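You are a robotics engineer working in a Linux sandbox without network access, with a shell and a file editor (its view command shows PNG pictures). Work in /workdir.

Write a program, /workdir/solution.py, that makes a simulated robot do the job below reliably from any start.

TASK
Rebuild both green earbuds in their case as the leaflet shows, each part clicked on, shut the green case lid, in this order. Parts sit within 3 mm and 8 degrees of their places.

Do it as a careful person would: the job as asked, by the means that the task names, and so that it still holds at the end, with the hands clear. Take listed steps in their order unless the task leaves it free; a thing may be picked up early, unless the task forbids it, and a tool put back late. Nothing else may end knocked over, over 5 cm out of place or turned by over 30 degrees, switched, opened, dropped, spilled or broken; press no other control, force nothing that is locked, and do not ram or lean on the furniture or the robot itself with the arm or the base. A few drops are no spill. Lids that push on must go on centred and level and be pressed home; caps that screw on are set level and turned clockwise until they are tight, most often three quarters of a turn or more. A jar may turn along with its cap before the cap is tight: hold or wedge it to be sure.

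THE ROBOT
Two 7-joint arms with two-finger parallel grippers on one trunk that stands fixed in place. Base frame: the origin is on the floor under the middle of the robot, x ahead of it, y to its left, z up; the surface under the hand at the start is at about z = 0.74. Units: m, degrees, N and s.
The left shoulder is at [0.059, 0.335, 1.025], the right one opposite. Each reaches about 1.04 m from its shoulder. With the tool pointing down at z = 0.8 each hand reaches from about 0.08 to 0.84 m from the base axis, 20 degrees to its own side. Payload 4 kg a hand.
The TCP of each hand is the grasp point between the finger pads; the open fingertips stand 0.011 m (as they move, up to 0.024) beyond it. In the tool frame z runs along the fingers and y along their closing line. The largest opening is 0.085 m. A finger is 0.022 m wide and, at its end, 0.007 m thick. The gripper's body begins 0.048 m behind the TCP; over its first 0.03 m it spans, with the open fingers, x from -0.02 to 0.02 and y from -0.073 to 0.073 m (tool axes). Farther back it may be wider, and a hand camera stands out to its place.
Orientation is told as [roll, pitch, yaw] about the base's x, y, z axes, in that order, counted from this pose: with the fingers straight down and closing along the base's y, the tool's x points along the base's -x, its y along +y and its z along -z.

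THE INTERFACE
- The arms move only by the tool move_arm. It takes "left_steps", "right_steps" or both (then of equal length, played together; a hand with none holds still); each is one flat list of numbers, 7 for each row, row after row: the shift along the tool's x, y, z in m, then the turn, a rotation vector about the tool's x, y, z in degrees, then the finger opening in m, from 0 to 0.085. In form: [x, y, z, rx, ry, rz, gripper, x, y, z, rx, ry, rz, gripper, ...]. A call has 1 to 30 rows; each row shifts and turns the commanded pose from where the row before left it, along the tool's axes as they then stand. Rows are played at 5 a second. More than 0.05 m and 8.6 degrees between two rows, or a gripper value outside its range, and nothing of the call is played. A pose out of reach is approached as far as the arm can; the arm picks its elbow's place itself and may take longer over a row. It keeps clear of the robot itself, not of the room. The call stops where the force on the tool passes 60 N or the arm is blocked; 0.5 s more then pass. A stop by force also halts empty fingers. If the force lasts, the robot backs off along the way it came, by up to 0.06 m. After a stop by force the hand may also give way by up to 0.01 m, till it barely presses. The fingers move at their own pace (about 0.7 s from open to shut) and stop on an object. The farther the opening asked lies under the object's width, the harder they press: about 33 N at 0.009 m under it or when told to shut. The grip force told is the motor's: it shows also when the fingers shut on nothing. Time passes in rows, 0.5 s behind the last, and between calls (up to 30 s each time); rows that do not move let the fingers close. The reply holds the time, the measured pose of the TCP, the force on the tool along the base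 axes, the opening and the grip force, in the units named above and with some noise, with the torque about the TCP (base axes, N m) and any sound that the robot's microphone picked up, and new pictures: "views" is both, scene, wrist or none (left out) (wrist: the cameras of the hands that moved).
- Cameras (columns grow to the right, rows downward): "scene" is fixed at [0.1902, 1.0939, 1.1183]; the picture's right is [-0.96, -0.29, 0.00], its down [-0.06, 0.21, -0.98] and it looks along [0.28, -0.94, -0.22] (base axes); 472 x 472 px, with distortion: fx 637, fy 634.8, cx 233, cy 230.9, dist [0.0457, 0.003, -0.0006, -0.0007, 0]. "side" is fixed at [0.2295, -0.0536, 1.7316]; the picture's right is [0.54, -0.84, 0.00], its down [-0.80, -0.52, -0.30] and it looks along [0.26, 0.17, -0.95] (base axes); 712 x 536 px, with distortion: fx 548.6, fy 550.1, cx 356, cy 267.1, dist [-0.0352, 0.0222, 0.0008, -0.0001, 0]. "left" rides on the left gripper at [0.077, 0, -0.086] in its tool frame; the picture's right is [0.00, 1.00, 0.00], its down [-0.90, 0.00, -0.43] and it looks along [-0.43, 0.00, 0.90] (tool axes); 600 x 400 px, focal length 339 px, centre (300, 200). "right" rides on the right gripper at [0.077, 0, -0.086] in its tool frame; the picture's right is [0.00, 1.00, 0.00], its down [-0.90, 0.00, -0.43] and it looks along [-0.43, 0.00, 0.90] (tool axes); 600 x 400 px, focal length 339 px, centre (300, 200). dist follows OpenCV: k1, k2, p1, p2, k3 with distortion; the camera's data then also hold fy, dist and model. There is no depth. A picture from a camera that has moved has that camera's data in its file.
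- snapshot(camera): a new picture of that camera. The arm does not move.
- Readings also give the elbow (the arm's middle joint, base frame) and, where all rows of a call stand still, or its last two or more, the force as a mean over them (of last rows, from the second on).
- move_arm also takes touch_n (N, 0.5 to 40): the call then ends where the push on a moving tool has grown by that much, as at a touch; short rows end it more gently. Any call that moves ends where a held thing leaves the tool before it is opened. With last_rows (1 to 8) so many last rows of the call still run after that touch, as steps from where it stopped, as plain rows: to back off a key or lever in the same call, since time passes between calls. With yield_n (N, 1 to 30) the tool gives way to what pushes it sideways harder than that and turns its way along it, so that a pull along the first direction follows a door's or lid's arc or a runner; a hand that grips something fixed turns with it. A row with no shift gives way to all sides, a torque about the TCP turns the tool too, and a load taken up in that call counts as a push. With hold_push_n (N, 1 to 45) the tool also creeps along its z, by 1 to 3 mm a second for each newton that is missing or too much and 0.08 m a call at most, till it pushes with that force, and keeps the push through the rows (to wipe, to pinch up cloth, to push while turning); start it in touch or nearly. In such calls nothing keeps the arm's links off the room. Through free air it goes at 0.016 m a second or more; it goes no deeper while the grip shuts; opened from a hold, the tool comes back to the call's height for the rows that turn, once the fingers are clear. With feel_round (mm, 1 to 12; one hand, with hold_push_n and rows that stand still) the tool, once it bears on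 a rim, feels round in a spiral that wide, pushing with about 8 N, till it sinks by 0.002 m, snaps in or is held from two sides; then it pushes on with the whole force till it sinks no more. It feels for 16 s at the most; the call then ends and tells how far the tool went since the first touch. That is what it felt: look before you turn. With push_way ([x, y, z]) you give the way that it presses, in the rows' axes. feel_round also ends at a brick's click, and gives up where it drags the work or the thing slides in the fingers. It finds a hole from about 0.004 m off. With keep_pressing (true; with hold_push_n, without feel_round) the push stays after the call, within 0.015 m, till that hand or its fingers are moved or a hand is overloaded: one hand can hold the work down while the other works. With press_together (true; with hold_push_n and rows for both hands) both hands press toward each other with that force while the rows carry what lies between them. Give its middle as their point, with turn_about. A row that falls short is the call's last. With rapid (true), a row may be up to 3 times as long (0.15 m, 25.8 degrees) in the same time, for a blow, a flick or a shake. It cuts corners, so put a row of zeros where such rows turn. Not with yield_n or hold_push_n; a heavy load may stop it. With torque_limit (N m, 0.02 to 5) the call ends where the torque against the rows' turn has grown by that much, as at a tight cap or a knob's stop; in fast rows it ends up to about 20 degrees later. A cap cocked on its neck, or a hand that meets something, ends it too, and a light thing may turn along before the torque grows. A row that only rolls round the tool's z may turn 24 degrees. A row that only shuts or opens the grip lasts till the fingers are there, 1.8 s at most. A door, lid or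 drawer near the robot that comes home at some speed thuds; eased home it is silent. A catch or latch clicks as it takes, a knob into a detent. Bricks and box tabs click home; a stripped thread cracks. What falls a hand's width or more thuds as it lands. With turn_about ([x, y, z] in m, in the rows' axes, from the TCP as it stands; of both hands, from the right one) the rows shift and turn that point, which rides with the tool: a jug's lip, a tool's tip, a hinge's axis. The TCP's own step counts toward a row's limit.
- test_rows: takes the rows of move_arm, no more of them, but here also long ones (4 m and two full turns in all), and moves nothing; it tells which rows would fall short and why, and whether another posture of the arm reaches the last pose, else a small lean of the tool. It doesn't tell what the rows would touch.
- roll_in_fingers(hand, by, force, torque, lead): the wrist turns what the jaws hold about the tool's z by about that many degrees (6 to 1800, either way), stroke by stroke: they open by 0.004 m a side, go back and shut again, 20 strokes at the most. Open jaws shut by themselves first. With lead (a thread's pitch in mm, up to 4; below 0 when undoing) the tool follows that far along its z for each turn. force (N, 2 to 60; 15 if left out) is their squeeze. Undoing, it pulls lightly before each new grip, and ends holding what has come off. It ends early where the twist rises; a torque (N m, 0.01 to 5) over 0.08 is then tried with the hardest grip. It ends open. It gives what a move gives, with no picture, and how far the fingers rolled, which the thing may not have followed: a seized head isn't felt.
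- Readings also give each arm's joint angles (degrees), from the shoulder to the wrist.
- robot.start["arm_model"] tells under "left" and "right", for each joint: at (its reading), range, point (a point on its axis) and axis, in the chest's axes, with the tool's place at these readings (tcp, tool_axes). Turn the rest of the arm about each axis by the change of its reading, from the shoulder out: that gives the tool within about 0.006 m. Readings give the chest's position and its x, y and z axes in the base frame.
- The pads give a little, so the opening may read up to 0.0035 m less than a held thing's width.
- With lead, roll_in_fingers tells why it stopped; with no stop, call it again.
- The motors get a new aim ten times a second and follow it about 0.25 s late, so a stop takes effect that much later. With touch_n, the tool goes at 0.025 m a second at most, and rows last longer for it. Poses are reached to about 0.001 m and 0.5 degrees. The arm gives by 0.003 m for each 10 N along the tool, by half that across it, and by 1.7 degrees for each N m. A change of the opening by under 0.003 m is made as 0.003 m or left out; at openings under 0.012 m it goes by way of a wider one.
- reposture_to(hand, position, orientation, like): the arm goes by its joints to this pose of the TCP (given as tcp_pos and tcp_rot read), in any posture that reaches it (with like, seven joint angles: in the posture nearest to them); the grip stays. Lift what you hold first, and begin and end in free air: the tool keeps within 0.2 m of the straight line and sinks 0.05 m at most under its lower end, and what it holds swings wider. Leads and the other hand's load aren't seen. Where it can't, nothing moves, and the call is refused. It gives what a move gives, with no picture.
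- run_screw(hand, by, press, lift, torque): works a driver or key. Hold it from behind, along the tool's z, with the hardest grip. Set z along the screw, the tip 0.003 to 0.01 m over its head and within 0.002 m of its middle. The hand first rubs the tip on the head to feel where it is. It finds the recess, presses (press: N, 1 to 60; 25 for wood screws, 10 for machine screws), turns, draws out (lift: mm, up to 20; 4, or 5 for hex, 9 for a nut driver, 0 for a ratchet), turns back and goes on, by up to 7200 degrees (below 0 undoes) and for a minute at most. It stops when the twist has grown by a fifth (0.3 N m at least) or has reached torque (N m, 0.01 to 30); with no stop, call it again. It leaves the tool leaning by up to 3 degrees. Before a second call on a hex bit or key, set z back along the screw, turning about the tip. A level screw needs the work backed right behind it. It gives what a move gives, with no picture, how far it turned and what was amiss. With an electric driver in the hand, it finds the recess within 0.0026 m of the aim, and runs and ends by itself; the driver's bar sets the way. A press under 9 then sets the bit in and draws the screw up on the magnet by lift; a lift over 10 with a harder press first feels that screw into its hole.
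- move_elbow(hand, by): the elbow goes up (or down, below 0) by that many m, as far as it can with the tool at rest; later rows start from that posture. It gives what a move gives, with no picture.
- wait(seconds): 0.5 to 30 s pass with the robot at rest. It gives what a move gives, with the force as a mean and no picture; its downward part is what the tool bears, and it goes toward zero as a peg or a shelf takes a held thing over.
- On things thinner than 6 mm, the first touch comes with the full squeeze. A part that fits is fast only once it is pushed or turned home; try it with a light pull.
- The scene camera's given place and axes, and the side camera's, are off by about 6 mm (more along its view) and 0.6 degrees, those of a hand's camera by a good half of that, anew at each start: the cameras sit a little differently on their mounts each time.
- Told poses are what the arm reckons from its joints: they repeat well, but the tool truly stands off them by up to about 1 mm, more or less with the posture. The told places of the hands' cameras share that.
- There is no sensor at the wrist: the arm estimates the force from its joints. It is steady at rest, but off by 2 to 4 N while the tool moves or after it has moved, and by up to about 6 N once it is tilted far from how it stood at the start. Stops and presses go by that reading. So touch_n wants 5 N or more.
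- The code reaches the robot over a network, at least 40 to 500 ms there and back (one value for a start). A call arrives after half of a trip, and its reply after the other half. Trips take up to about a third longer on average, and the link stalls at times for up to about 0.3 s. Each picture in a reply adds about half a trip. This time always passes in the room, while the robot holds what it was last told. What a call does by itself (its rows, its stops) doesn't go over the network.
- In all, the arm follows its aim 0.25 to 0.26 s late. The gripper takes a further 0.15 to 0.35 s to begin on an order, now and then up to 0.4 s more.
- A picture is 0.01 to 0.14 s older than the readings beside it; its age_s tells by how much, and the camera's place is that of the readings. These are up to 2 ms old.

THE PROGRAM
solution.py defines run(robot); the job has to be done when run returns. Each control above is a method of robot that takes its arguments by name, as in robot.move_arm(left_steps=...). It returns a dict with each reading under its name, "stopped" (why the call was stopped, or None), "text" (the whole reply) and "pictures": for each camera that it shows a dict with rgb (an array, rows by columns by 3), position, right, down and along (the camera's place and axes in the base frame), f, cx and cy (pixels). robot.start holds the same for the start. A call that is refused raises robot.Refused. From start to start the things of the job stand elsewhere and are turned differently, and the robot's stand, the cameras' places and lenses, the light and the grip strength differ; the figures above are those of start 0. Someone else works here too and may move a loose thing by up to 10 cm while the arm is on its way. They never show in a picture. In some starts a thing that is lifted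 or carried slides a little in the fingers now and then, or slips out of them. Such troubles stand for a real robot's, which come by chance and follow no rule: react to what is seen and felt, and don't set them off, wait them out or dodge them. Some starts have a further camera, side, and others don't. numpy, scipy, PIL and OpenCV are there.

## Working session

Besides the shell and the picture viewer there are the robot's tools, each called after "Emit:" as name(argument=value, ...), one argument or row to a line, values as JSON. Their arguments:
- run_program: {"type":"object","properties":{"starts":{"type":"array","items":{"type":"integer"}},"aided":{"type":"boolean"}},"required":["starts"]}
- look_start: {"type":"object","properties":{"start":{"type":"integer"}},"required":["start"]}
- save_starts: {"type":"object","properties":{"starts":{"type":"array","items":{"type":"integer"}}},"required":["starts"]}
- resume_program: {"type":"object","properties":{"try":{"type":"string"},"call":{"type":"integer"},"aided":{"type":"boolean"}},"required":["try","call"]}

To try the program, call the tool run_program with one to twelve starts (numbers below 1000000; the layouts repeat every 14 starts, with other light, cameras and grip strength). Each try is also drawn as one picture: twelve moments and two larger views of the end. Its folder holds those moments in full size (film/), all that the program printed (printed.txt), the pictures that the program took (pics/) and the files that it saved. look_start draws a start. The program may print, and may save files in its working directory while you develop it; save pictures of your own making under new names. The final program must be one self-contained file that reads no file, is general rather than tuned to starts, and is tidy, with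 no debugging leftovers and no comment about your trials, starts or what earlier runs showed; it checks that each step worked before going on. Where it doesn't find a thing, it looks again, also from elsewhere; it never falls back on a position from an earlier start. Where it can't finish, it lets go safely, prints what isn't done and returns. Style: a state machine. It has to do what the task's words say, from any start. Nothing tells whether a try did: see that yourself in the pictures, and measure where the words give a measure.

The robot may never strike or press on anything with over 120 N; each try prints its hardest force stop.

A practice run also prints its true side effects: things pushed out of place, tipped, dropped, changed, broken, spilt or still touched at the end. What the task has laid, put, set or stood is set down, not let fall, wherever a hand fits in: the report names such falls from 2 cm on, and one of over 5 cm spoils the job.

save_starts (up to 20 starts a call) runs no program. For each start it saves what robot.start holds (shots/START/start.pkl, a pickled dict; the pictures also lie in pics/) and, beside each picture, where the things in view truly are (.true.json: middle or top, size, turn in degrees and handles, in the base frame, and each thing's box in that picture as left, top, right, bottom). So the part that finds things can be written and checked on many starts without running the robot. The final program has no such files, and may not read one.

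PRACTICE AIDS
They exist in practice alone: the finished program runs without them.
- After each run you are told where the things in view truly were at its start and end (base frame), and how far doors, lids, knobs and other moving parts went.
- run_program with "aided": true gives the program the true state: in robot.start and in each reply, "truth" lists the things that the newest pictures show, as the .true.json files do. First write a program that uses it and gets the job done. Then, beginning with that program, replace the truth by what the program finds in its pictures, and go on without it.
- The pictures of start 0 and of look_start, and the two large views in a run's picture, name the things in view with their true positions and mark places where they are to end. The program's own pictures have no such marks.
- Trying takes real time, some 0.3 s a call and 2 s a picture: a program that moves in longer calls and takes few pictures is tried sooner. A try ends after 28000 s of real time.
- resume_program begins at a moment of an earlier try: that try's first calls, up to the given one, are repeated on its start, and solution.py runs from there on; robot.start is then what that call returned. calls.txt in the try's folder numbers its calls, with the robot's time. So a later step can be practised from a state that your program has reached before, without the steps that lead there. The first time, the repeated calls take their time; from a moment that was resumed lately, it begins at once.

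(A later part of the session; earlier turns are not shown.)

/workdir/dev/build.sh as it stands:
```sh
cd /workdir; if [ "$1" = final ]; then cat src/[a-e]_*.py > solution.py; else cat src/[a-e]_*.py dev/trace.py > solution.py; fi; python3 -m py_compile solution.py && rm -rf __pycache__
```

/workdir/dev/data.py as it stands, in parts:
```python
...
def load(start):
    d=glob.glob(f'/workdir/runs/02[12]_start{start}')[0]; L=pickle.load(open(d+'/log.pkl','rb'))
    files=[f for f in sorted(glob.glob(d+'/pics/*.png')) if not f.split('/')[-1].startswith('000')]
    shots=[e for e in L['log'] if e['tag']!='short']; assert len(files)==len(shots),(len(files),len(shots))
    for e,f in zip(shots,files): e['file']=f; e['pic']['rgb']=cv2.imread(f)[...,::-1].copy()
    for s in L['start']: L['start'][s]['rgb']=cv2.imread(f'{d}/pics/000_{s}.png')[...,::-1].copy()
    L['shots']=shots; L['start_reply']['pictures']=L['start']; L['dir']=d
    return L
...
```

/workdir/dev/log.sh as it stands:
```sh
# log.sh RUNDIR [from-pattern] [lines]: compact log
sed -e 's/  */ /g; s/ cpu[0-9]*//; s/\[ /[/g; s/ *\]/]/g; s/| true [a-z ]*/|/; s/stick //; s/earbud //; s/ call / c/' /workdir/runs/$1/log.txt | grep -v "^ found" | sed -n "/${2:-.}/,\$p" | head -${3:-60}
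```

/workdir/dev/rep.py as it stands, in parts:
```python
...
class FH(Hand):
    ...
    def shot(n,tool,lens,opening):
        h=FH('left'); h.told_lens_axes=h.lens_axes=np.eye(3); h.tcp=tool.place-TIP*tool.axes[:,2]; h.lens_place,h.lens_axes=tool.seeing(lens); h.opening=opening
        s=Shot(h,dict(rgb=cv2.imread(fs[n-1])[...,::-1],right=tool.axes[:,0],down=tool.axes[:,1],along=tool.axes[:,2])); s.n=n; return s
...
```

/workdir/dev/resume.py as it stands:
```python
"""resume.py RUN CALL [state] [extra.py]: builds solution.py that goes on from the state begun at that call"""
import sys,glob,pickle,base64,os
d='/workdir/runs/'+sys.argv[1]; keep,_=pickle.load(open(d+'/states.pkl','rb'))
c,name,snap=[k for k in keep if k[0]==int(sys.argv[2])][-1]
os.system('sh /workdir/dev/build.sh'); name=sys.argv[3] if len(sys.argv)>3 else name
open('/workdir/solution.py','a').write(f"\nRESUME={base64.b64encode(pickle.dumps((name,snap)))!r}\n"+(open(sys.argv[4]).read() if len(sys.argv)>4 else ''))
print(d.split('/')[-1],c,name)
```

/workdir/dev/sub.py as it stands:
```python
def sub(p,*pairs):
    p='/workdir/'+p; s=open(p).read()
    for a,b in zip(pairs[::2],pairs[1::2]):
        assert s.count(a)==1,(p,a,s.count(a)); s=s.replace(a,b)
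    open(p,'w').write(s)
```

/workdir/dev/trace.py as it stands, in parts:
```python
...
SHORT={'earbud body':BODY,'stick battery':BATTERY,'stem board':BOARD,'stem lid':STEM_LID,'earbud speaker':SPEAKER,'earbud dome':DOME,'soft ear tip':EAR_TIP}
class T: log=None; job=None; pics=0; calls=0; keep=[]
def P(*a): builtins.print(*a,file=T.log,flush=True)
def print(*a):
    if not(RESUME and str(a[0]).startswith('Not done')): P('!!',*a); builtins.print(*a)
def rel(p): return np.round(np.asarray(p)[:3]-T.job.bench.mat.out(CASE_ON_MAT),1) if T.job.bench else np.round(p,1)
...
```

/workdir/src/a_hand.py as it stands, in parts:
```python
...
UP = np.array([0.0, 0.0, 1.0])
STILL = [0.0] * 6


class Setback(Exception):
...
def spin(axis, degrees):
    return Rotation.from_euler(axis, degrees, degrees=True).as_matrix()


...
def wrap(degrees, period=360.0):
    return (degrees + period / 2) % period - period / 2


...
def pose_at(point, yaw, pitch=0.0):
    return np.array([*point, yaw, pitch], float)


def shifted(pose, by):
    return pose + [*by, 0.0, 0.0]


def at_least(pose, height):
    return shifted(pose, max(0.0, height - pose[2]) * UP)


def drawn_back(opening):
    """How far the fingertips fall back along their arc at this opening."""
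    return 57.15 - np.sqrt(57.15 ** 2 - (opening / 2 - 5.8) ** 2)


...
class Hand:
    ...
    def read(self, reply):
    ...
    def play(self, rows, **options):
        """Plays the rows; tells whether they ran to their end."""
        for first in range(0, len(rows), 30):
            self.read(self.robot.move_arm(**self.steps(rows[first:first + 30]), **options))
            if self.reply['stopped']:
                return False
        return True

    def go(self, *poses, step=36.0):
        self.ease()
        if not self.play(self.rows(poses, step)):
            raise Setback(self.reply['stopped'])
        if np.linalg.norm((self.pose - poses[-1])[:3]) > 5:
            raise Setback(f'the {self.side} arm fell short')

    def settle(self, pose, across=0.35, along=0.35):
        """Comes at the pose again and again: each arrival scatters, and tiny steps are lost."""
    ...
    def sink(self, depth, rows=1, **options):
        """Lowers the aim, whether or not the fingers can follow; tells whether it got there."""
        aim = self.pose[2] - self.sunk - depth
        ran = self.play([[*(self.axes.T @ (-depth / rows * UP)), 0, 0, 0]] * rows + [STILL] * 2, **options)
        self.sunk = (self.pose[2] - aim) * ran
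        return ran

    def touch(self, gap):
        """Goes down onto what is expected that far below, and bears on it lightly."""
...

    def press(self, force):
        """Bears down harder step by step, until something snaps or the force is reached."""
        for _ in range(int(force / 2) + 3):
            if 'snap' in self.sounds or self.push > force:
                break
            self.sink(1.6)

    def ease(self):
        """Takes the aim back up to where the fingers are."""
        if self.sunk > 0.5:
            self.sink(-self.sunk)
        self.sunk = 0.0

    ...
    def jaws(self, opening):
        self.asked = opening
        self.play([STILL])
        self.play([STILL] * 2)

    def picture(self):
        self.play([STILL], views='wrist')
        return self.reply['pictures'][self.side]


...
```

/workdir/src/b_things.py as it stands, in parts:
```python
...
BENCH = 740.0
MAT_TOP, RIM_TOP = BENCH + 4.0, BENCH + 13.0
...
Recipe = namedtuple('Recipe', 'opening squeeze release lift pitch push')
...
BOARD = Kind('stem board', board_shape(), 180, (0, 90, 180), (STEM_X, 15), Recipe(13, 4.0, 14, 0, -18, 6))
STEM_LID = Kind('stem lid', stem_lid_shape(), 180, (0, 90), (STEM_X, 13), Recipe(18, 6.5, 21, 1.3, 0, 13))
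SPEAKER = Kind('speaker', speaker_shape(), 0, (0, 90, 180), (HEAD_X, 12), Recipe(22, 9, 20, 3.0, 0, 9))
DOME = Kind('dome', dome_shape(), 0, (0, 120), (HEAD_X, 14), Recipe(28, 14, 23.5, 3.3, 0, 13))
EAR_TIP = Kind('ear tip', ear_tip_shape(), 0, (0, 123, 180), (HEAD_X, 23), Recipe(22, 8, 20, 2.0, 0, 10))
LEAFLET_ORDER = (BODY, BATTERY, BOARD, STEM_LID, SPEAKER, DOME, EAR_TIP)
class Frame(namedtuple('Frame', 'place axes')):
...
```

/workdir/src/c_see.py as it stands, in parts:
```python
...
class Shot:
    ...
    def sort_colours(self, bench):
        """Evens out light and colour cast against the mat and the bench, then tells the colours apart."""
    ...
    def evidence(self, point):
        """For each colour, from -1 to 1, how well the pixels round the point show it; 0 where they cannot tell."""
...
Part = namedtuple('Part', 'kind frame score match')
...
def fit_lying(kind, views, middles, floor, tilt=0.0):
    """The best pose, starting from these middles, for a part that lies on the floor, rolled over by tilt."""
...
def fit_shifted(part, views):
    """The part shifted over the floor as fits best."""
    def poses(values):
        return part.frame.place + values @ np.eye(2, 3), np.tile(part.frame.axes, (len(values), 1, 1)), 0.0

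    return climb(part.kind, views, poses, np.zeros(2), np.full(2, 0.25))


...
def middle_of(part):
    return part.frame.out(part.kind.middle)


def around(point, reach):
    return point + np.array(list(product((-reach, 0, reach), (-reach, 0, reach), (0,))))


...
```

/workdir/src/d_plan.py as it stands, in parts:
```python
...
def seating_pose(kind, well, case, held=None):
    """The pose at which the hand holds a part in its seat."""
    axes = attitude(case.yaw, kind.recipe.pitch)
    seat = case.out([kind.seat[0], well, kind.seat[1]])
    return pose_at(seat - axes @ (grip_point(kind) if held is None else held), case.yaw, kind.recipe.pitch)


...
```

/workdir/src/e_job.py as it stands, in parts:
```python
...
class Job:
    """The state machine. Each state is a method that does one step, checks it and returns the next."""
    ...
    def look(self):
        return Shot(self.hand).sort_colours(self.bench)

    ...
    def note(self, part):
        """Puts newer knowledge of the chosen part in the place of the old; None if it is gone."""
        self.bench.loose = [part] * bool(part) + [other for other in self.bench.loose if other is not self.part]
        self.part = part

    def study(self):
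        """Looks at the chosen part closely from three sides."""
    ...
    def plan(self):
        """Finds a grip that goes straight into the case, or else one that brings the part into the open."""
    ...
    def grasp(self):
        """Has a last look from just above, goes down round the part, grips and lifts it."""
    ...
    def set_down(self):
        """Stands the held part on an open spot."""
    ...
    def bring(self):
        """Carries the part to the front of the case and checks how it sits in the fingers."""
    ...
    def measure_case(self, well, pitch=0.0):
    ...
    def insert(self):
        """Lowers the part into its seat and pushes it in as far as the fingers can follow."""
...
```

```bash
cd /workdir && cat dev/lay.py | head -20; ls shots; python3 - <<'E'
import json,glob
C={1:(558,-120),4:(558,80),8:(558,-120),2:(558,30)}
for s in (1,4,8):
    best=max((json.load(open(f)) for f in glob.glob(f'shots/{s}/pics/*.true.json')),key=lambda j:len(j if isinstance(j,list) else j.get('things',j)))
    th=best if isinstance(best,list) else best.get('things',best)
    print(s,'; '.join(f"{t['name'][-6:]} {round(t['centre'][0]*1000-C[s][0])},{round(t['centre'][1]*1000-C[s][1])}" for t in th if any(k in t['name'] for k in('earbud b','stick','stem','speaker','dome','tip'))))
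E
sh dev/log.sh 031_start1 . 400 | grep -E "^ seen|^insert" | awk '/^ seen/{l=$0} /^insert/{print l}' | cut -c1-40
```

```text
import json,glob
import numpy as np
SH={'earbud body':'body','stick battery':'batt','stem board':'board','stem lid':'slid','earbud speaker':'spk','earbud dome':'dome','soft ear tip':'tip'}
def layout(s):
    d={}
    for f in glob.glob(f'/workdir/shots/{s%14}/pics/*.true.json'):
        for t in json.load(open(f))['things']:
            d[(t['name'],tuple(t.get('centre',[])))]=t
    lid=[t for t in d.values() if t['name']=='green case lid'][0]
    c=np.array(lid['pivot'][:2])-[0.03,0]
    return c,list(d.values())
if __name__=='__main__':
  for s in range(14):
    c,T=layout(s)
    print(s,c.round(3),' '.join(f"{SH[t['name']]}({(t['centre'][0]-c[0])*1000:.0f},{(t['centre'][1]-c[1])*1000:.0f},y{t['yaw']:.0f}"+(f",T{t['tilt']}" if t['tilt']>2 else '')+(f",z{t['foot_top_z'][0]*1000-740:.0f}" if t['foot_top_z'][0]>0.7445 else '')+')' for n in SH for t in T if t['name']==n),[ (t['name'],t['centre']) for t in T if t['name'] not in SH and t['name']!='green case lid'])
0
1
10
11
12
13
2
3
4
5
6
7
8
9
1 d body -169,-134; d body 25,-266; attery 29,159;  board 12,103; em lid -73,18; peaker -216,-73; d dome 111,231; ar tip -174,120; attery -60,-106;  board 8,-71; em lid 17,-142; peaker -67,-50; d dome 81,110; ar tip -148,-75
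4 d body 103,-230; d body -101,-172; attery 36,62;  board -54,61; em lid 10,155; peaker 66,59; d dome -63,19; ar tip -103,-26; attery -19,-62;  board -39,-104; em lid 23,-123; peaker -135,-29; d dome -88,-65; ar tip -139,22
8 d body -75,-59; d body -183,133; attery -67,39;  board -39,59; em lid -4,82; peaker -198,221; d dome 94,-78; ar tip 44,92; attery 44,-106;  board -21,-76; em lid 29,-153; peaker -154,-224; d dome 37,154; ar tip -66,125
 seen body [-169.1 -133.9 2.8] y4 t0 s46
 seen body [24.1 -266.7 2.8] y-143 t0 s4
 seen battery [-58.3 -19.9 6.] y-1 t0 s8
 seen battery [28.3 158.5 6.] y117 t0 s8
 seen stem board [-59.4 -20.7 5.1] y0 t0
 seen stem board [-60.6 -19.6 5.1] y-0 t
 seen stem lid [-73.4 18.1 7.] y86 t0 s2
 seen stem lid [16. -141.9 7.] y101 t0 s
 seen speaker [-216.1 -72.6 3.2] y-0 t0 
 seen speaker [-67.4 -50.2 7.2] y-0 t0 s
 seen dome [-59.6 -0.8 10.2] y-0 t0 s207
 seen dome [110.8 230.6 6.2] y0 t0 s220 
 seen ear tip [-173.5 119.8 4.2] y0 t0 s
 seen ear tip [-145.5 -1.1 4.2] y0 t0 s9
```

```bash
cd /workdir && cat > dev/x_grip.py <<'E'
def experiment(j):
    h=j.hand; case=j.bench.case; home=case.out([-60,0,4.]); NAME={v:k for k,v in SHORT.items()}
    Job.recover=lambda j:None
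    def truth(kind):
        h.picture(); t=min([t for t in h.reply['truth'] if t['name']==NAME[kind]],key=lambda t:np.linalg.norm(1000*np.array(t['centre'])-home)); return 1000*np.array(t['centre']),t['yaw'],t['tilt']
    for n,(kind,variants) in enumerate(PLAN):
        if n:
            j.steps=[(kind,13.5)]; j.part=min([p for p in j.bench.loose if p.kind is kind],key=lambda p:np.linalg.norm(middle_of(p)-home)); j.study(); j.plan(); h=j.hand; j.grasp()
        j.release=pose_at(home+[0,0,kind.recipe.lift],0); j.set_down(); res=[]
        for lift,sq in variants:
          out=[]
          for rep in range(2):
            c,yaw,tilt=truth(kind); yaw=0 if kind.round else wrap(yaw,180)
            if tilt>3: out.append('TIPPED'); break
            p=pose_at([c[0]+.9,c[1]+.6,MAT_TOP],yaw); h.jaws(kind.recipe.opening); h.go(shifted(p,5*UP),step=12.); h.touch(5); level=h.pose[2]+drawn_back(kind.recipe.opening)
            if lift: h.settle(pose_at([*p[:2],level+lift],yaw),across=.5,along=.3)
            z0=h.pose[2]; h.jaws(sq); s=f'dz{h.pose[2]-z0:.1f} o{h.opening:.1f} g{h.squeeze:.0f}'
            try:
                up=pose_at(home+[0,0,14],0); h.go(shifted(h.pose,10*UP),step=4.); h.go(up,shifted(up,[-12,12,0]),shifted(up,[0,-12,0]),up); s+=f' T{truth(kind)[2]}'
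                h.go(pose_at(home+[0,0,lift+2.5],0),step=4.); cur=[]
                for _ in range(14):
                    h.sink(1.0); cur.append((h.push,h.pose[2]-level))
                    if h.push>15: break
                cur=np.array(cur); k=np.maximum.accumulate(cur[:,0]); s+=' z'+'/'.join(f'{cur[np.argmax(k>f),1]:.1f}' for f in (3,6,9,12,15) if k.max()>f)
            except Setback as e: s+=' LOST'
            out.append(s); h.ease(); h.jaws(kind.recipe.opening); h.go(at_least(h.pose,BENCH+25),step=10.)
          res.append(f'R {kind.name} lift{lift} sq{sq}: '+' | '.join(out))
        for r in res: P(r)
        c,yaw,tilt=truth(kind); j.note(Part(kind,Frame(np.array([c[0]+.9,c[1]+.6,MAT_TOP]),spin('z',yaw)),50,1)); j.upright=True; j.steps=[(kind,13.5)]; j.plan(); h=j.hand; j.grasp()
        j.release=pose_at(case.out([-130,-60+40*n,1.]),0); j.set_down()
Job.experiment=experiment
PLAN=[(STEM_LID,[(1.3,6.5),(1.3,3),(0.6,6.5),(0.6,4),(0.6,0)]),(DOME,[(3.3,14),(1.2,14),(1.2,12),(1.2,8)]),(EAR_TIP,[(2,8),(0.6,8),(0.6,6),(0,8),(0,5)]),(SPEAKER,[(3,9),(2.2,9),(2.2,6.5)])]
E
python3 dev/resume.py 031_start2 700 experiment dev/x_grip.py
```

```text
031_start2 700 experiment
```

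Emit:
resume_program(
  try="031_start2",
  call=700,
  aided=true,
)

```text
start 2: the program ran to its end; ended at 2459 s after 1261 calls; force stops 0; side effects: none; picture: runs/041_start2/film.png
truly, at the start (base frame, m): earbud body middle [0.639, 0.098, 0.745], turned -34.0 degrees; earbud body middle [0.65, 0.257, 0.742], turned 164.0 degrees; stick battery middle [0.531, 0.089, 0.746], turned -69.0 degrees; stem board middle [0.516, 0.186, 0.745], turned -78.0 degrees; stem lid middle [0.599, 0.182, 0.747], turned -104.0 degrees; earbud speaker middle [0.412, 0.099, 0.743], turned 166.0 degrees; earbud dome middle [0.594, -0.082, 0.751], turned 101.0 degrees; soft ear tip middle [0.397, 0.156, 0.744], turned -42.0 degrees; stick battery middle [0.477, -0.054, 0.746], turned -82.0 degrees; stem board middle [0.531, -0.029, 0.746], turned -108.0 degrees; stem lid middle [0.546, -0.127, 0.747], turned -85.0 degrees; earbud speaker middle [0.591, -0.232, 0.743], turned -107.0 degrees; earbud dome middle [0.417, -0.143, 0.747], turned 17.0 degrees; soft ear tip middle [0.495, 0.114, 0.748], turned -8.0 degrees; green case lid middle [0.611, 0.03, 0.777], turned to 106.0 degrees (shut 0.0, open 106.0); green earbud case middle [0.558, 0.03, 0.748], turned -90.0 degrees
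truly, at the end (base frame, m): earbud body middle [0.559, 0.016, 0.751], turned -180.0 degrees; earbud body middle [0.56, 0.043, 0.751], turned 180.0 degrees; stick battery middle [0.569, 0.043, 0.753], turned 180.0 degrees; stem board middle [0.569, 0.043, 0.756], turned 179.0 degrees; stem lid middle [0.428, -0.03, 0.743], turned 180.0 degrees; earbud speaker middle [0.429, 0.091, 0.743], turned 169.0 degrees; earbud dome middle [0.429, 0.01, 0.747], turned 106.0 degrees; soft ear tip middle [0.397, 0.156, 0.744], turned -42.0 degrees; stick battery middle [0.569, 0.016, 0.753], turned -180.0 degrees; stem board middle [0.569, 0.016, 0.756], turned 180.0 degrees; stem lid middle [0.546, -0.127, 0.747], turned -85.0 degrees; earbud speaker middle [0.591, -0.232, 0.743], turned -107.0 degrees; earbud dome middle [0.417, -0.143, 0.747], turned 17.0 degrees; soft ear tip middle [0.429, 0.05, 0.744], turned -72.0 degrees; green case lid middle [0.612, 0.03, 0.777], turned to 106.0 degrees (shut 0.0, open 106.0); green earbud case middle [0.558, 0.03, 0.748], turned -90.0 degrees
truly, parts that move: green case lid turns from 0 (shut) to 106 (open) degrees: 106 at the start, 106 to 106 on the way, 106 at the end
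```

```bash
cd /workdir && grep -E "^R |^!!" runs/041_start2/log.txt | cut -c1-220
```

```text
R stem lid lift1.3 sq6.5: dz0.1 o9.7 g13 T1 z0.6/0.6/0.4/0.4/0.0 | dz0.0 o9.7 g12 T1 z2.6/0.9/0.7/0.3/0.0
R stem lid lift1.3 sq3: dz0.0 o9.7 g22 T0 z0.5/0.4/0.3/0.3/0.2 | dz0.0 o9.7 g22 T1 z0.6/0.6/0.6/0.2/0.2
R stem lid lift0.6 sq6.5: dz0.1 o9.7 g11 T5 z-0.2/-0.2/-0.2/-0.2/-0.2 | dz0.0 o9.7 g12 T1 z0.0/0.0/0.0/0.0/0.0
R stem lid lift0.6 sq4: dz0.1 o9.4 g19 T1 z-0.2/-0.2/-0.2/-0.2/-0.2 | dz0.1 o9.7 g21 T0 z0.2/0.2/0.2/0.2/0.2
R stem lid lift0.6 sq0: dz-0.7 o9.7 g32 T0 z0.9/0.0/0.0/0.0/-0.1 | dz0.0 o10.1 g32 T6 z0.0/0.0/0.0/0.0/0.0
R dome lift3.3 sq14: dz0.5 o16.4 g6 T1 z3.7/3.6/3.6/3.6/3.6 | dz0.2 o16.4 g6 T1 z3.5/3.4/3.4/3.4/3.2
R dome lift1.2 sq14: dz-0.1 o17.2 g10 T3 z0.6/0.2/0.2/0.1/0.1 | dz-0.0 o17.5 g10 T14 z2.4/-0.1/-0.1/-0.1/-0.1
R dome lift1.2 sq12: dz0.0 o16.8 g19 T3 z0.5/0.2/-0.1/-0.1/-0.2 | dz0.0 o16.8 g18 T1 z1.3/1.3/1.3/0.3/-0.2
R dome lift1.2 sq8: dz0.1 o17.2 g25 T14 z0.2/0.2/0.1/0.1/0.1 | dz0.2 o16.8 g24 T0 z1.5/1.5/1.4/1.4/1.4
R ear tip lift2 sq8: dz3.5 o8.6 g0 T0 z6.1/6.1/5.6/4.4/4.1 | dz2.0 o8.6 g3 T0 z3.8/3.8/3.1/2.8/2.7
R ear tip lift0.6 sq8: dz0.6 o9.7 g5 T0 z1.0/0.2/0.2/0.2/0.2 | dz0.6 o8.2 g13 T0 z1.4/1.4/1.4/0.2/0.2
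R ear tip lift0.6 sq6: dz0.3 o8.6 g9 T0 z1.2/1.1/-0.1/-0.1/-0.1 | dz0.9 o8.6 g8 T1 z1.4/1.4/0.2/0.2/0.2
R ear tip lift0 sq8: dz0.4 o9.4 g4 T0 z0.1/0.1/0.1/0.1/0.1 | dz0.3 o8.6 g9 T0 z0.1/0.1/-0.0/-0.0/-0.0
R ear tip lift0 sq5: dz0.3 o8.2 g11 T1 z0.2/0.2/0.2/0.1/0.1 | dz0.3 o8.2 g12 T0 z-0.0/-0.0/-0.0/-0.1/-0.1
R speaker lift3 sq9: dz0.1 o12.5 g13 T0 z2.0/2.0/2.0/-0.1/-0.1 | dz0.2 o12.1 g13 T0 z2.6/2.6/2.5/0.3/0.3
R speaker lift2.2 sq9: dz0.0 o12.1 g13 T0 z1.3/1.2/1.1/0.4/0.4 | dz0.1 o12.1 g14 T1 z1.7/1.6/1.5/-0.2/-0.2
R speaker lift2.2 sq6.5: dz0.1 o12.1 g20 T0 z1.8/1.8/1.8/1.8/0.1 | dz0.1 o12.1 g20 T1 z1.8/1.7/1.4/0.7/0.1
```

```bash
cd /workdir && cat > dev/x_feel.py <<'E'
def experiment(j):
    h=j.hand; case=j.bench.case; home=case.out([-60,0,4.]); Job.recover=lambda j:None
    def truth():
        h.picture(); t=min([t for t in h.reply['truth'] if t['name']=='stem lid'],key=lambda t:np.linalg.norm(1000*np.array(t['centre'])-h.pose[:3])); return f"T{t['tilt']} dx{1000*t['centre'][0]-h.pose[0]+1.2:.1f}"
    def regrip(first=False):
        p=pose_at(home,0); h.go(at_least(h.pose,BENCH+30),at_least(p,BENCH+30),shifted(p,6*UP),step=14.); h.touch(6); h.ease(); h.jaws(18); h.go(shifted(h.pose,14*UP),step=8.)
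        s=fit_lying(STEM_LID,[j.look().evidence(home)],around(home,1.5),MAT_TOP); p=pose_at(s.frame.place,wrap(s.frame.yaw,180))
        h.settle(shifted(p,3.5*UP),along=.8); h.touch(3.5); lv=h.pose[2]+drawn_back(18); h.settle(pose_at([*p[:2],lv+1.3],p[3]),across=.4,along=.3); h.jaws(3); return p[0]-h.pose[0]
    def own(level,sunk,radius):
        h.sink(sunk-h.sunk); top=h.pose[2]; at=np.zeros(3); n=0
        for n,a in enumerate(np.radians(np.arange(90,90+720,60))):
            to=radius*(1+.5*(n>=6))*np.array([np.cos(a),np.sin(a),0]); h.play([[*(h.axes.T@(to-at)/2),0,0,0]]*2+[STILL]); at=to
            if h.pose[2]<top-.8: break
        return f'n{n} drop{top-h.pose[2]:.1f}'
    for mode in MODES:
      for dx,dy in ((0,-1.2),(0,1.2),(1.3,0),(-1.3,0),(1,1),(-1,-1)):
        ex=regrip(); s=pose_at(case.out([11.2+dx-ex,13.6+dy,14.3]),0); h.go(at_least(h.pose,BENCH+30),at_least(s,BENCH+30),shifted(s,6*UP),step=14.); h.settle(shifted(s,6*UP),across=.25,along=.8); h.sounds=''; h.touch(6)
        h0=h.pose[2]-s[2]; out=''
        if h0>1:
            if mode[0]=='robot':
                h.ease(); t0=h.reply['time']; h.play([STILL]*5,hold_push_n=mode[1],feel_round=mode[2]); out=f"{h.reply['time']-t0:.0f}s "+str(h.reply['stopped'])[:150]; h.sunk=0
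                if dx==0 and dy<0: P(h.reply['text'][:500])
            else: out=own(s[2],*mode[1:]); h.touch(h.pose[2]-s[2])
        r=f'R {mode} {dx},{dy}: h{h0:.1f} -> {(h.pose-s)[:3].round(1)+[dx,dy,0]} f{h.push:.0f} {h.sounds.strip()}'
        h.go(at_least(h.pose,BENCH+30),step=5.); P(r,truth(),out)
Job.experiment=experiment
MODES=[('robot',5,2),('own',2.2,1.5)]
E
python3 dev/resume.py 031_start2 700 experiment dev/x_feel.py
```

```text
031_start2 700 experiment
```

Emit:
resume_program(
  try="031_start2",
  call=700,
  aided=true,
)

```text
start 2: the program ran to its end; ended at 1255 s after 232 calls; force stops 0; side effects: eb bud1 is still touched; picture: runs/042_start2/film.png
truly, at the start (base frame, m): earbud body middle [0.639, 0.098, 0.745], turned -34.0 degrees; earbud body middle [0.65, 0.257, 0.742], turned 164.0 degrees; stick battery middle [0.531, 0.089, 0.746], turned -69.0 degrees; stem board middle [0.516, 0.186, 0.745], turned -78.0 degrees; stem lid middle [0.599, 0.182, 0.747], turned -104.0 degrees; earbud speaker middle [0.412, 0.099, 0.743], turned 166.0 degrees; earbud dome middle [0.594, -0.082, 0.751], turned 101.0 degrees; soft ear tip middle [0.397, 0.156, 0.744], turned -42.0 degrees; stick battery middle [0.477, -0.054, 0.746], turned -82.0 degrees; stem board middle [0.531, -0.029, 0.746], turned -108.0 degrees; stem lid middle [0.546, -0.127, 0.747], turned -85.0 degrees; earbud speaker middle [0.591, -0.232, 0.743], turned -107.0 degrees; earbud dome middle [0.417, -0.143, 0.747], turned 17.0 degrees; soft ear tip middle [0.495, 0.114, 0.748], turned -8.0 degrees; green case lid middle [0.611, 0.03, 0.777], turned to 106.0 degrees (shut 0.0, open 106.0); green earbud case middle [0.558, 0.03, 0.748], turned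 -90.0 degrees
truly, at the end (base frame, m): earbud body middle [0.559, 0.016, 0.751], turned -180.0 degrees; earbud body middle [0.494, 0.027, 0.747], turned -12.0 degrees; stem lid middle [0.485, 0.029, 0.751], turned -12.0 degrees; earbud speaker middle [0.412, 0.099, 0.743], turned 166.0 degrees; earbud dome middle [0.594, -0.082, 0.751], turned 101.0 degrees; soft ear tip middle [0.397, 0.156, 0.744], turned -42.0 degrees; stick battery middle [0.569, 0.016, 0.753], turned -180.0 degrees; stem board middle [0.569, 0.016, 0.756], turned 180.0 degrees; stem lid middle [0.546, -0.127, 0.747], turned -85.0 degrees; earbud speaker middle [0.591, -0.232, 0.743], turned -107.0 degrees; earbud dome middle [0.417, -0.143, 0.747], turned 17.0 degrees; soft ear tip middle [0.495, 0.114, 0.748], turned -8.0 degrees; green case lid middle [0.611, 0.03, 0.777], turned to 105.7 degrees (shut 0.0, open 106.0); green earbud case middle [0.558, 0.03, 0.748], turned -90.0 degrees; orange lead middle [0.42, -0.462, 0.742]; purple lead middle [0.42, -0.344, 0.742]
truly, parts that move: green case lid turns from 0 (shut) to 106 (open) degrees: 106 at the start, 105.7 to 106 on the way, 105.7 at the end
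experiment: row 1 steps farther than a row can; nothing moved
```

```bash
cd /workdir && grep -v -E "^    " runs/042_start2/log.txt | cut -c1-330
```

```text
time: 972.6
left_tcp_pos: [0.5715, 0.046, 0.7788]
left_tcp_rot: [-0.7, 1.4, -0.2]
left_wrist_force: [-2.1, 1.0, 2.7]
left_mean force: [-2.27, -1.03, 5.71]
left_moment: [-0.43, -0.15, 0.11]
left_opening: 0.0097
left_grip_force: 21.8
left_joint angles: [46.6, 57.4, 37.2, 74.3, 143.0, -61.4, -3.8]
left_elbow: [0.3099, 0.075, 1.2479]
right_tcp_pos: [0.3489, -0.4494, 0.9993]
right_tcp_rot: [0.2, 0.0, -0.2]
right_wrist_force: [1.0, 0.2, -1.0]
right_mean force: [0.34, 0.68, -0.71]
right_moment: [-0.06,
R ('robot', 5, 2) 0,-1.2: h3.6 -> [ 0.7  1.7 -0.1] f3 pop, pop, snap T1 dx0.8 8s stopped in row 5 (left hand): it sank and bears again, or is held from two sides; the commanded pose is now the measured one
R ('robot', 5, 2) 0,1.2: h-0.1 -> [-0.1  1.  -0.1] f3  T6 dx17.7 
R ('robot', 5, 2) 1.3,0: h-1.1 -> [ 1.4  0.2 -1.1] f4  T6 dx15.5 
R ('robot', 5, 2) -1.3,0: h-1.2 -> [-0.4  0.2 -1.2] f2  T6 dx16.0 
R ('robot', 5, 2) 1,1: h-1.1 -> [ 1.6  0.9 -1.1] f4  T6 dx15.9 
R ('robot', 5, 2) -1,-1: h-1.4 -> [-0.2 -1.1 -1.4] f4  T6 dx16.5 
R ('own', 2.2, 1.5) 0,-1.2: h-0.4 -> [-0.1 -1.6 -0.4] f4  T3 dx16.3 
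!! experiment: row 1 steps farther than a row can; nothing moved
end call 232 cpu 2
```

```bash
cd /workdir && cat > dev/x_peck.py <<'E'
def experiment(j):
    h=j.hand; case=j.bench.case; home=case.out([-60,0,4.]); Job.recover=lambda j:None; rng=np.random.default_rng(1)
    def truth():
        h.picture(); t=min([t for t in h.reply['truth'] if t['name']=='stem lid'],key=lambda t:np.linalg.norm(1000*np.array(t['centre'])-h.pose[:3])); return f"T{t['tilt']} dx{1000*t['centre'][0]-h.pose[0]+1.2:.1f}"
    def regrip():
        p=pose_at(home,0); h.go(at_least(h.pose,BENCH+30),at_least(p,BENCH+30),shifted(p,6*UP),step=14.); h.touch(6); h.ease(); h.jaws(18); h.go(shifted(h.pose,14*UP),step=8.)
        s=fit_lying(STEM_LID,[j.look().evidence(home)],around(home,1.5),MAT_TOP); p=pose_at(s.frame.place,wrap(s.frame.yaw,180))
        h.settle(shifted(p,3.5*UP),along=.8); h.touch(3.5); lv=h.pose[2]+drawn_back(18); h.settle(pose_at([*p[:2],lv+1.3],p[3]),across=.4,along=.3); h.jaws(3); return p[0]-h.pose[0]
    board=[p for p in j.bench.built if p.kind is BOARD][0]
    for block_ in range(6):
        ex=regrip(); h.go(at_least(h.pose,BENCH+38)); j.measure_case(13.5); c=j.bench.case.out([11,13.5,13]); b=fit_shifted(board,[T.shot.sort_colours(j.bench).evidence(middle_of(board))]); bp=b.frame.place
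        s=pose_at([bp[0]-ex,bp[1],BENCH+14.3],0); h.go(at_least(s,BENCH+38),shifted(s,6*UP),step=14.); out=[]
        for k in range(7):
            d=rng.uniform(-1,1,2)*[1.2,1.0]; h.settle(shifted(s,[*d,6]),across=.3,along=.8); at=(h.pose-s)[:2]; h.sounds=''; h.touch(6); out.append(f"({at[0]:.1f},{at[1]:.1f}) {h.pose[2]-s[2]:.1f}{h.sounds.strip()}"); h.go(shifted(h.pose,(s[2]+6-h.pose[2])*UP),step=3.)
        h.go(at_least(h.pose,BENCH+30),step=5.); P('R case',rel(c)[:2],'board',rel(bp)[:2],f'm{b.match:.2f}',truth(),' '.join(out))
Job.experiment=experiment
E
python3 dev/resume.py 031_start2 700 experiment dev/x_peck.py
```

```text
031_start2 700 experiment
```

Emit:
resume_program(
  try="031_start2",
  call=700,
  aided=true,
)

```text
start 2: the program ran to its end; ended at 1241 s after 254 calls; force stops 0; side effects: eb cover0 is still touched; picture: runs/043_start2/film.png
truly, at the start (base frame, m): earbud body middle [0.639, 0.098, 0.745], turned -34.0 degrees; earbud body middle [0.65, 0.257, 0.742], turned 164.0 degrees; stick battery middle [0.531, 0.089, 0.746], turned -69.0 degrees; stem board middle [0.516, 0.186, 0.745], turned -78.0 degrees; stem lid middle [0.599, 0.182, 0.747], turned -104.0 degrees; earbud speaker middle [0.412, 0.099, 0.743], turned 166.0 degrees; earbud dome middle [0.594, -0.082, 0.751], turned 101.0 degrees; soft ear tip middle [0.397, 0.156, 0.744], turned -42.0 degrees; stick battery middle [0.477, -0.054, 0.746], turned -82.0 degrees; stem board middle [0.531, -0.029, 0.746], turned -108.0 degrees; stem lid middle [0.546, -0.127, 0.747], turned -85.0 degrees; earbud speaker middle [0.591, -0.232, 0.743], turned -107.0 degrees; earbud dome middle [0.417, -0.143, 0.747], turned 17.0 degrees; soft ear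 tip middle [0.495, 0.114, 0.748], turned -8.0 degrees; green case lid middle [0.611, 0.03, 0.777], turned to 106.0 degrees (shut 0.0, open 106.0); green earbud case middle [0.558, 0.03, 0.748], turned -90.0 degrees
truly, at the end (base frame, m): earbud body middle [0.564, 0.015, 0.755], turned -171.0 degrees; earbud body middle [0.56, 0.042, 0.753], turned -171.0 degrees; stem board middle [0.569, 0.044, 0.758], turned -172.0 degrees; stem lid middle [0.558, 0.042, 0.781], turned 177.0 degrees; earbud speaker middle [0.412, 0.099, 0.743], turned 166.0 degrees; earbud dome middle [0.594, -0.082, 0.751], turned 101.0 degrees; soft ear tip middle [0.397, 0.156, 0.744], turned -42.0 degrees; stick battery middle [0.573, 0.017, 0.756], turned -171.0 degrees; stem board middle [0.573, 0.017, 0.76], turned -172.0 degrees; stem lid middle [0.546, -0.127, 0.747], turned -85.0 degrees; earbud speaker middle [0.591, -0.232, 0.743], turned -107.0 degrees; earbud dome middle [0.417, -0.143, 0.747], turned 17.0 degrees; soft ear tip middle [0.495, 0.114, 0.748], turned -8.0 degrees; green case lid middle [0.612, 0.038, 0.781], turned to 105.9 degrees (shut 0.0, open 106.0); green earbud case middle [0.56, 0.028, 0.751], turned -82.0 degrees; leaflet middle [0.797, 0.05, 0.873], turned -92.0 degrees
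truly, parts that move: green case lid turns from 0 (shut) to 106 (open) degrees: 106 at the start, 103.9 to 106 on the way, 105.9 at the end
experiment: the case's rim does not show clearly
```

```bash
cd /workdir && grep -v -E "^    [tjso]" runs/043_start2/log.txt | cut -c1-330
```

```text
R case [10.6 13.4] board [18.7 18. ] m0.58 T1 dx-0.2 (0.2,0.9) 3.0 (-0.9,1.2) 2.4 (-0.6,-0.1) 2.4 (0.6,-0.4) 2.7 (-0.1,-0.9) 2.9 (0.7,0.0) 2.7 (-0.3,0.5) 2.8
R case [10.7 13.2] board [28.6 24.5] m0.00 T1 dx0.2 (-0.6,-0.3) 6.3 (-0.6,-0.2) 6.3 (-0.7,-0.2) 6.1 (0.3,-0.5) 6.2 (-0.0,1.1) 6.1 (0.9,0.4) 6.2 (0.4,-0.4) 6.1
R case [11.1 12.8] board [29.5 22.9] m0.00 T1 dx0.1 (-0.8,1.1) 6.0 (0.2,-0.7) 5.7 (0.4,0.6) 5.9 (0.4,0.6) 5.9 (-1.2,0.1) 5.8 (-0.1,-1.1) 5.5 (0.5,0.4) 6.2
!! experiment: the case's rim does not show clearly
end call 254 cpu 2
```

```bash
cd /workdir && python3 - <<'E'
s=open('dev/x_peck.py').read()
s=s.replace("j.measure_case(13.5); c=","j.measure_case(13.5); c0=j.bench.case.out([11,13.5,13]); j.measure_case(-13.5); c=").replace("bp=b.frame.place\n","bp=b.frame.place\n        assert np.linalg.norm((bp-c)[:2])<2,bp-c\n").replace("P('R case',rel(c)[:2]","P('R case',rel(c0)[:2],rel(c)[:2]")
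open('dev/x_peck.py','w').write(s)
E
python3 dev/resume.py 031_start2 700 experiment dev/x_peck.py
```

```text
031_start2 700 experiment
```

Emit:
resume_program(
  try="031_start2",
  call=700,
  aided=true,
)

```text
start 2: the program ran to its end; ended at 1604 s after 525 calls; force stops 0; side effects: eb cover0 is still touched; picture: runs/044_start2/film.png
truly, at the start (base frame, m): earbud body middle [0.639, 0.098, 0.745], turned -34.0 degrees; earbud body middle [0.65, 0.257, 0.742], turned 164.0 degrees; stick battery middle [0.531, 0.089, 0.746], turned -69.0 degrees; stem board middle [0.516, 0.186, 0.745], turned -78.0 degrees; stem lid middle [0.599, 0.182, 0.747], turned -104.0 degrees; earbud speaker middle [0.412, 0.099, 0.743], turned 166.0 degrees; earbud dome middle [0.594, -0.082, 0.751], turned 101.0 degrees; soft ear tip middle [0.397, 0.156, 0.744], turned -42.0 degrees; stick battery middle [0.477, -0.054, 0.746], turned -82.0 degrees; stem board middle [0.531, -0.029, 0.746], turned -108.0 degrees; stem lid middle [0.546, -0.127, 0.747], turned -85.0 degrees; earbud speaker middle [0.591, -0.232, 0.743], turned -107.0 degrees; earbud dome middle [0.417, -0.143, 0.747], turned 17.0 degrees; soft ear tip middle [0.495, 0.114, 0.748], turned -8.0 degrees; green case lid middle [0.611, 0.03, 0.777], turned to 106.0 degrees (shut 0.0, open 106.0); green earbud case middle [0.558, 0.03, 0.748], turned -90.0 degrees
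truly, at the end (base frame, m): earbud body middle [0.56, 0.017, 0.751], turned 180.0 degrees; earbud body middle [0.559, 0.044, 0.751], turned 180.0 degrees; stick battery middle [0.569, 0.044, 0.753], turned -180.0 degrees; stem board middle [0.569, 0.044, 0.756], turned 179.0 degrees; stem lid middle [0.57, 0.043, 0.773], turned -180.0 degrees; earbud speaker middle [0.412, 0.099, 0.743], turned 166.0 degrees; earbud dome middle [0.594, -0.082, 0.751], turned 101.0 degrees; soft ear tip middle [0.397, 0.156, 0.744], turned -42.0 degrees; stick battery middle [0.569, 0.017, 0.753], turned -180.0 degrees; stem board middle [0.569, 0.017, 0.756], turned 179.0 degrees; stem lid middle [0.546, -0.127, 0.747], turned -85.0 degrees; earbud speaker middle [0.591, -0.232, 0.743], turned -107.0 degrees; earbud dome middle [0.417, -0.143, 0.747], turned 17.0 degrees; soft ear tip middle [0.495, 0.114, 0.748], turned -8.0 degrees; green case lid middle [0.612, 0.029, 0.777], turned to 106.0 degrees (shut 0.0, open 106.0); green earbud case middle [0.558, 0.03, 0.748], turned -90.0 degrees
truly, parts that move: green case lid turns from 0 (shut) to 106 (open) degrees: 106 at the start, 106 to 106 on the way, 106 at the end
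```

```bash
cd /workdir && grep -v -E "^    [tjso]" runs/044_start2/log.txt | cut -c1-330
```

```text
R case [10.7 13.4] [11.1 13.4] board [10.8 12.9] m0.91 T2 dx0.5 (0.2,0.7) 2.6 (-0.7,0.9) -0.9 (-0.6,-0.3) 3.0 (0.9,-0.3) 2.7 (0.2,-1.1) 2.7 (0.9,-0.0) 2.8 (-0.7,0.6) 2.6
R case [11.  13.2] [10.8 13.2] board [10.3 13.9] m0.89 T0 dx0.3 (-0.7,-0.2) 1.9 (-1.1,-0.4) 2.2 (-0.5,-0.6) 2.0 (0.9,-0.6) 2.4 (-0.2,1.0) 2.4 (1.1,0.7) 2.5 (0.3,-0.5) 2.4
R case [10.5 13.4] [10.5 13.4] board [ 9.9 13.9] m0.98 T2 dx1.2 (-1.0,1.0) 2.3 (0.0,-0.9) 2.3 (0.3,0.5) 2.1 (0.5,0.9) 2.0 (-1.0,0.1) -1.6 (0.1,-1.0) 1.9 (0.2,0.9) 2.1
R case [10.2 13.3] [10.6 13.4] board [ 9.9 14. ] m0.90 T0 dx0.2 (0.2,-0.7) 2.6 (0.8,0.0) 2.5 (-0.0,0.7) -1.3 (-1.0,0.7) 2.4 (0.7,0.6) -1.3 (-0.7,0.6) 2.4 (-1.0,-1.0) 2.5
R case [10.6 13.4] [10.6 13.5] board [10.5 14.2] m0.88 T0 dx0.7 (1.0,0.5) 4.0 (1.2,-0.0) 4.1 (-0.3,-0.9) 3.7 (0.3,0.4) 3.9 (0.7,-0.3) 4.0 (-0.6,0.6) 4.0 (0.7,0.8) 3.9
R case [10.8 13.2] [10.8 13.3] board [10.3 13.8] m0.98 T2 dx0.9 (-0.8,-0.3) -1.7 (1.1,-0.1) 1.6 (0.3,-1.1) 1.7 (0.6,1.0) 1.3 (1.0,0.6) 1.3 (0.3,-0.4) 1.4 (0.6,-0.7) 1.3
end call 525 cpu 3
```

```bash
cd /workdir && python3 - <<'E'
import sys; sys.path.insert(0,'dev')
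from sub import sub
sub('src/a_hand.py','''    def press(self, force):''','''    def dab(self, level):
        """Dabs down at spot after spot round this one, the likeliest first, until the fingertips get under that level."""
        spots, odds = self.pose[:2] + DABS, np.exp(-np.sum(DABS ** 2, 1))
        rise = self.axes.T @ (2.2 * UP)
        for _ in range(45):
            if self.pose[2] < level:
                return True
            odds *= 1 - 0.85 * np.exp(-5 * np.sum((spots - self.pose[:2]) ** 2, 1))
            shift = self.axes.T @ [*(spots[np.argmax(odds)] - self.pose[:2]), 0]
            aim, steps = self.pose[2] - 2.2, (2 * rise, 0.8 * shift + rise, -rise, -rise, (self.sunk / 2.2 - 2) * rise)
            self.play([[*step, 0, 0, 0] for step in steps] + [STILL] * 2)
            self.sunk = self.pose[2] - aim
            if self.sunk < 1.3:
                self.touch(self.pose[2] - level)
        return False

    def press(self, force):''','''STILL = [0.0] * 6
''','''STILL = [0.0] * 6
DABS = np.array(list(product(np.arange(-2, 2.1, 0.2), repeat=2)))
''')
sub('src/b_things.py',"Recipe(18, 6.5, 21, 1.3, 0, 13)","Recipe(18, 3.0, 21, 1.3, 0, 14)","Recipe(22, 9, 20, 3.0, 0, 9)","Recipe(22, 7, 20, 2.6, 0, 9)","Recipe(28, 14, 23.5, 3.3, 0, 13)","Recipe(28, 14, 23.5, 3.3, 0, 21)","Recipe(22, 8, 20, 2.0, 0, 10)","Recipe(22, 5.5, 20, 0, 0, 5)")
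E
cat > dev/x_peck.py <<'E'
def experiment(j):
    h=j.hand; case=j.bench.case; home=case.out([-60,0,4.]); Job.recover=lambda j:None; rng=np.random.default_rng(1)
    board=[p for p in j.bench.built if p.kind is BOARD][0]
    for trial in range(14):
        j.release=pose_at(home+[*rng.uniform(-8,8,2),1.3],rng.uniform(0,60)); j.set_down(); j.study(); j.plan(); j.grasp(); j.bring()
        j.measure_case(-13.5); c=j.bench.case.out([11,13.5,15]); b=fit_lying(BOARD,[T.shot.sort_colours(j.bench).evidence(c)],[c],c[2])
        s=seating_pose(STEM_LID,13.5,j.bench.case,j.grip.held.place); d=np.r_[(b.frame.place-c)[:2],0,wrap(b.frame.yaw-j.bench.case.yaw,180),0]
        assert np.abs(d).max()<3,d
        t=s+d*(trial%2); h.go(at_least(t,BENCH+38),shifted(t,6*UP),step=10.); h.settle(shifted(t,6*UP),across=.25,along=.8); h.sounds=''; h.touch(6); n=T.calls; h0=h.pose[2]-s[2]; p0=h.pose-s
        ok=h.dab(s[2]+1.0)
        P(f"R {'board' if trial%2 else 'case '} d{d[[0,1,3]].round(1)} m{b.match:.2f} first{p0[[0,1,2,3]].round(1)} calls {T.calls-n} end{(h.pose-s)[[0,1,2,3]].round(1)} {ok} {h.sounds.strip()}")
        h.go(at_least(h.pose,BENCH+38),step=4.)
        if h.sounds.strip(): return
Job.experiment=experiment
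E
python3 dev/resume.py 031_start2 700 experiment dev/x_peck.py
```

```text
031_start2 700 experiment
```

Emit:
resume_program(
  try="031_start2",
  call=700,
  aided=false,
)

```text
start 2: the program ran to its end; ended at 1943 s after 813 calls; force stops 0; side effects: eb cover0 is still touched; picture: runs/045_start2/film.png
truly, at the start (base frame, m): earbud body middle [0.639, 0.098, 0.745], turned -34.0 degrees; earbud body middle [0.65, 0.257, 0.742], turned 164.0 degrees; stick battery middle [0.531, 0.089, 0.746], turned -69.0 degrees; stem board middle [0.516, 0.186, 0.745], turned -78.0 degrees; stem lid middle [0.599, 0.182, 0.747], turned -104.0 degrees; earbud speaker middle [0.412, 0.099, 0.743], turned 166.0 degrees; earbud dome middle [0.594, -0.082, 0.751], turned 101.0 degrees; soft ear tip middle [0.397, 0.156, 0.744], turned -42.0 degrees; stick battery middle [0.477, -0.054, 0.746], turned -82.0 degrees; stem board middle [0.531, -0.029, 0.746], turned -108.0 degrees; stem lid middle [0.546, -0.127, 0.747], turned -85.0 degrees; earbud speaker middle [0.591, -0.232, 0.743], turned -107.0 degrees; earbud dome middle [0.417, -0.143, 0.747], turned 17.0 degrees; soft ear tip middle [0.495, 0.114, 0.748], turned -8.0 degrees; green case lid middle [0.611, 0.03, 0.777], turned to 106.0 degrees (shut 0.0, open 106.0); green earbud case middle [0.558, 0.03, 0.748], turned -90.0 degrees
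truly, at the end (base frame, m): earbud body middle [0.559, 0.016, 0.751], turned 180.0 degrees; earbud body middle [0.559, 0.044, 0.751], turned 179.0 degrees; stick battery middle [0.569, 0.043, 0.753], turned 179.0 degrees; stem board middle [0.569, 0.043, 0.756], turned 178.0 degrees; stem lid middle [0.57, 0.042, 0.778], turned 179.0 degrees; earbud speaker middle [0.412, 0.099, 0.743], turned 166.0 degrees; earbud dome middle [0.594, -0.082, 0.751], turned 101.0 degrees; soft ear tip middle [0.397, 0.156, 0.744], turned -42.0 degrees; stick battery middle [0.569, 0.016, 0.753], turned -180.0 degrees; stem board middle [0.569, 0.016, 0.756], turned 179.0 degrees; stem lid middle [0.546, -0.127, 0.747], turned -85.0 degrees; earbud speaker middle [0.591, -0.232, 0.743], turned -107.0 degrees; earbud dome middle [0.417, -0.143, 0.747], turned 17.0 degrees; soft ear tip middle [0.495, 0.114, 0.748], turned -8.0 degrees; green case lid middle [0.612, 0.029, 0.777], turned to 106.0 degrees (shut 0.0, open 106.0); green earbud case middle [0.558, 0.03, 0.748], turned -90.0 degrees
truly, parts that move: green case lid turns from 0 (shut) to 106 (open) degrees: 106 at the start, 106 to 106 on the way, 106 at the end
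```

```bash
cd /workdir && grep -E "^(R |!!)" runs/045_start2/log.txt | sed 's/  */ /g' | cut -c1-330
```

```text
R case d[-0.4 -0.4 -1. ] m0.91 first[ 0.3 -0.1 2.8 0.1] calls 4 end[ 0.2 -0.9 -0.9 0.1] True 
R board d[-0.1 -0.2 -1.8] m0.90 first[ 0.5 -0.4 -1.3 -2.3] calls 0 end[ 0.5 -0.4 -1.3 -2.3] True 
R case d[ 0.4 -0.2 -1. ] m0.88 first[ 0.9 -0.2 -1.2 -0.1] calls 0 end[ 0.9 -0.2 -1.2 -0.1] True 
R board d[ 0.3 0. -0.5] m0.96 first[ 0.9 0.1 -1.9 -0.5] calls 0 end[ 0.9 0.1 -1.9 -0.5] True 
R case d[ 0.4 -0.1 -0.9] m0.87 first[ 0.6 -0.3 -1. -0.1] calls 0 end[ 0.6 -0.3 -1. -0.1] True 
R board d[ 0.6 -0.1 -1.3] m0.97 first[ 0.6 -0.5 -1.1 -1.1] calls 0 end[ 0.6 -0.5 -1.1 -1.1] True 
R case d[ 0.4 -0.2 -1.8] m0.97 first[ 0.3 -0.3 -1.3 0.2] calls 0 end[ 0.3 -0.3 -1.3 0.2] True 
R board d[ 0.1 0. -0.3] m0.89 first[ 0.5 -0.7 -1.5 -0.6] calls 0 end[ 0.5 -0.7 -1.5 -0.6] True 
R case d[ 0.3 -0.3 -1.1] m0.90 first[ 0.2 -0.1 1.9 -0.1] calls 3 end[ 0.4 0.5 -1.2 -0.1] True 
R board d[-0.5 0.7 -0.6] m0.94 first[-0.3 0.4 2.5 -0.6] calls 4 end[-0.4 -0.2 -1.3 -0.6] True 
R case d[ 0.3 0.2 -0.9] m0.90 first[ 0.6 0.1 -1.5 0.2] calls 0 end[ 0.6 0.1 -1.5 0.2] True 
R board d[ 0. 0.4 -0.9] m0.92 first[ 0.2 0. -1.4 -0.8] calls 0 end[ 0.2 0. -1.4 -0.8] True 
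R case d[ 0.1 0.3 -0.6] m0.96 first[ 0.1 0.5 2.6 -0.2] calls 5 end[-0.6 0.1 -1.2 -0.2] True 
R board d[ 0.3 0.2 -1.1] m0.93 first[ 0.3 -0.6 -0.4 -1. ] calls 0 end[ 0.3 -0.6 -0.4 -1. ] True 
```

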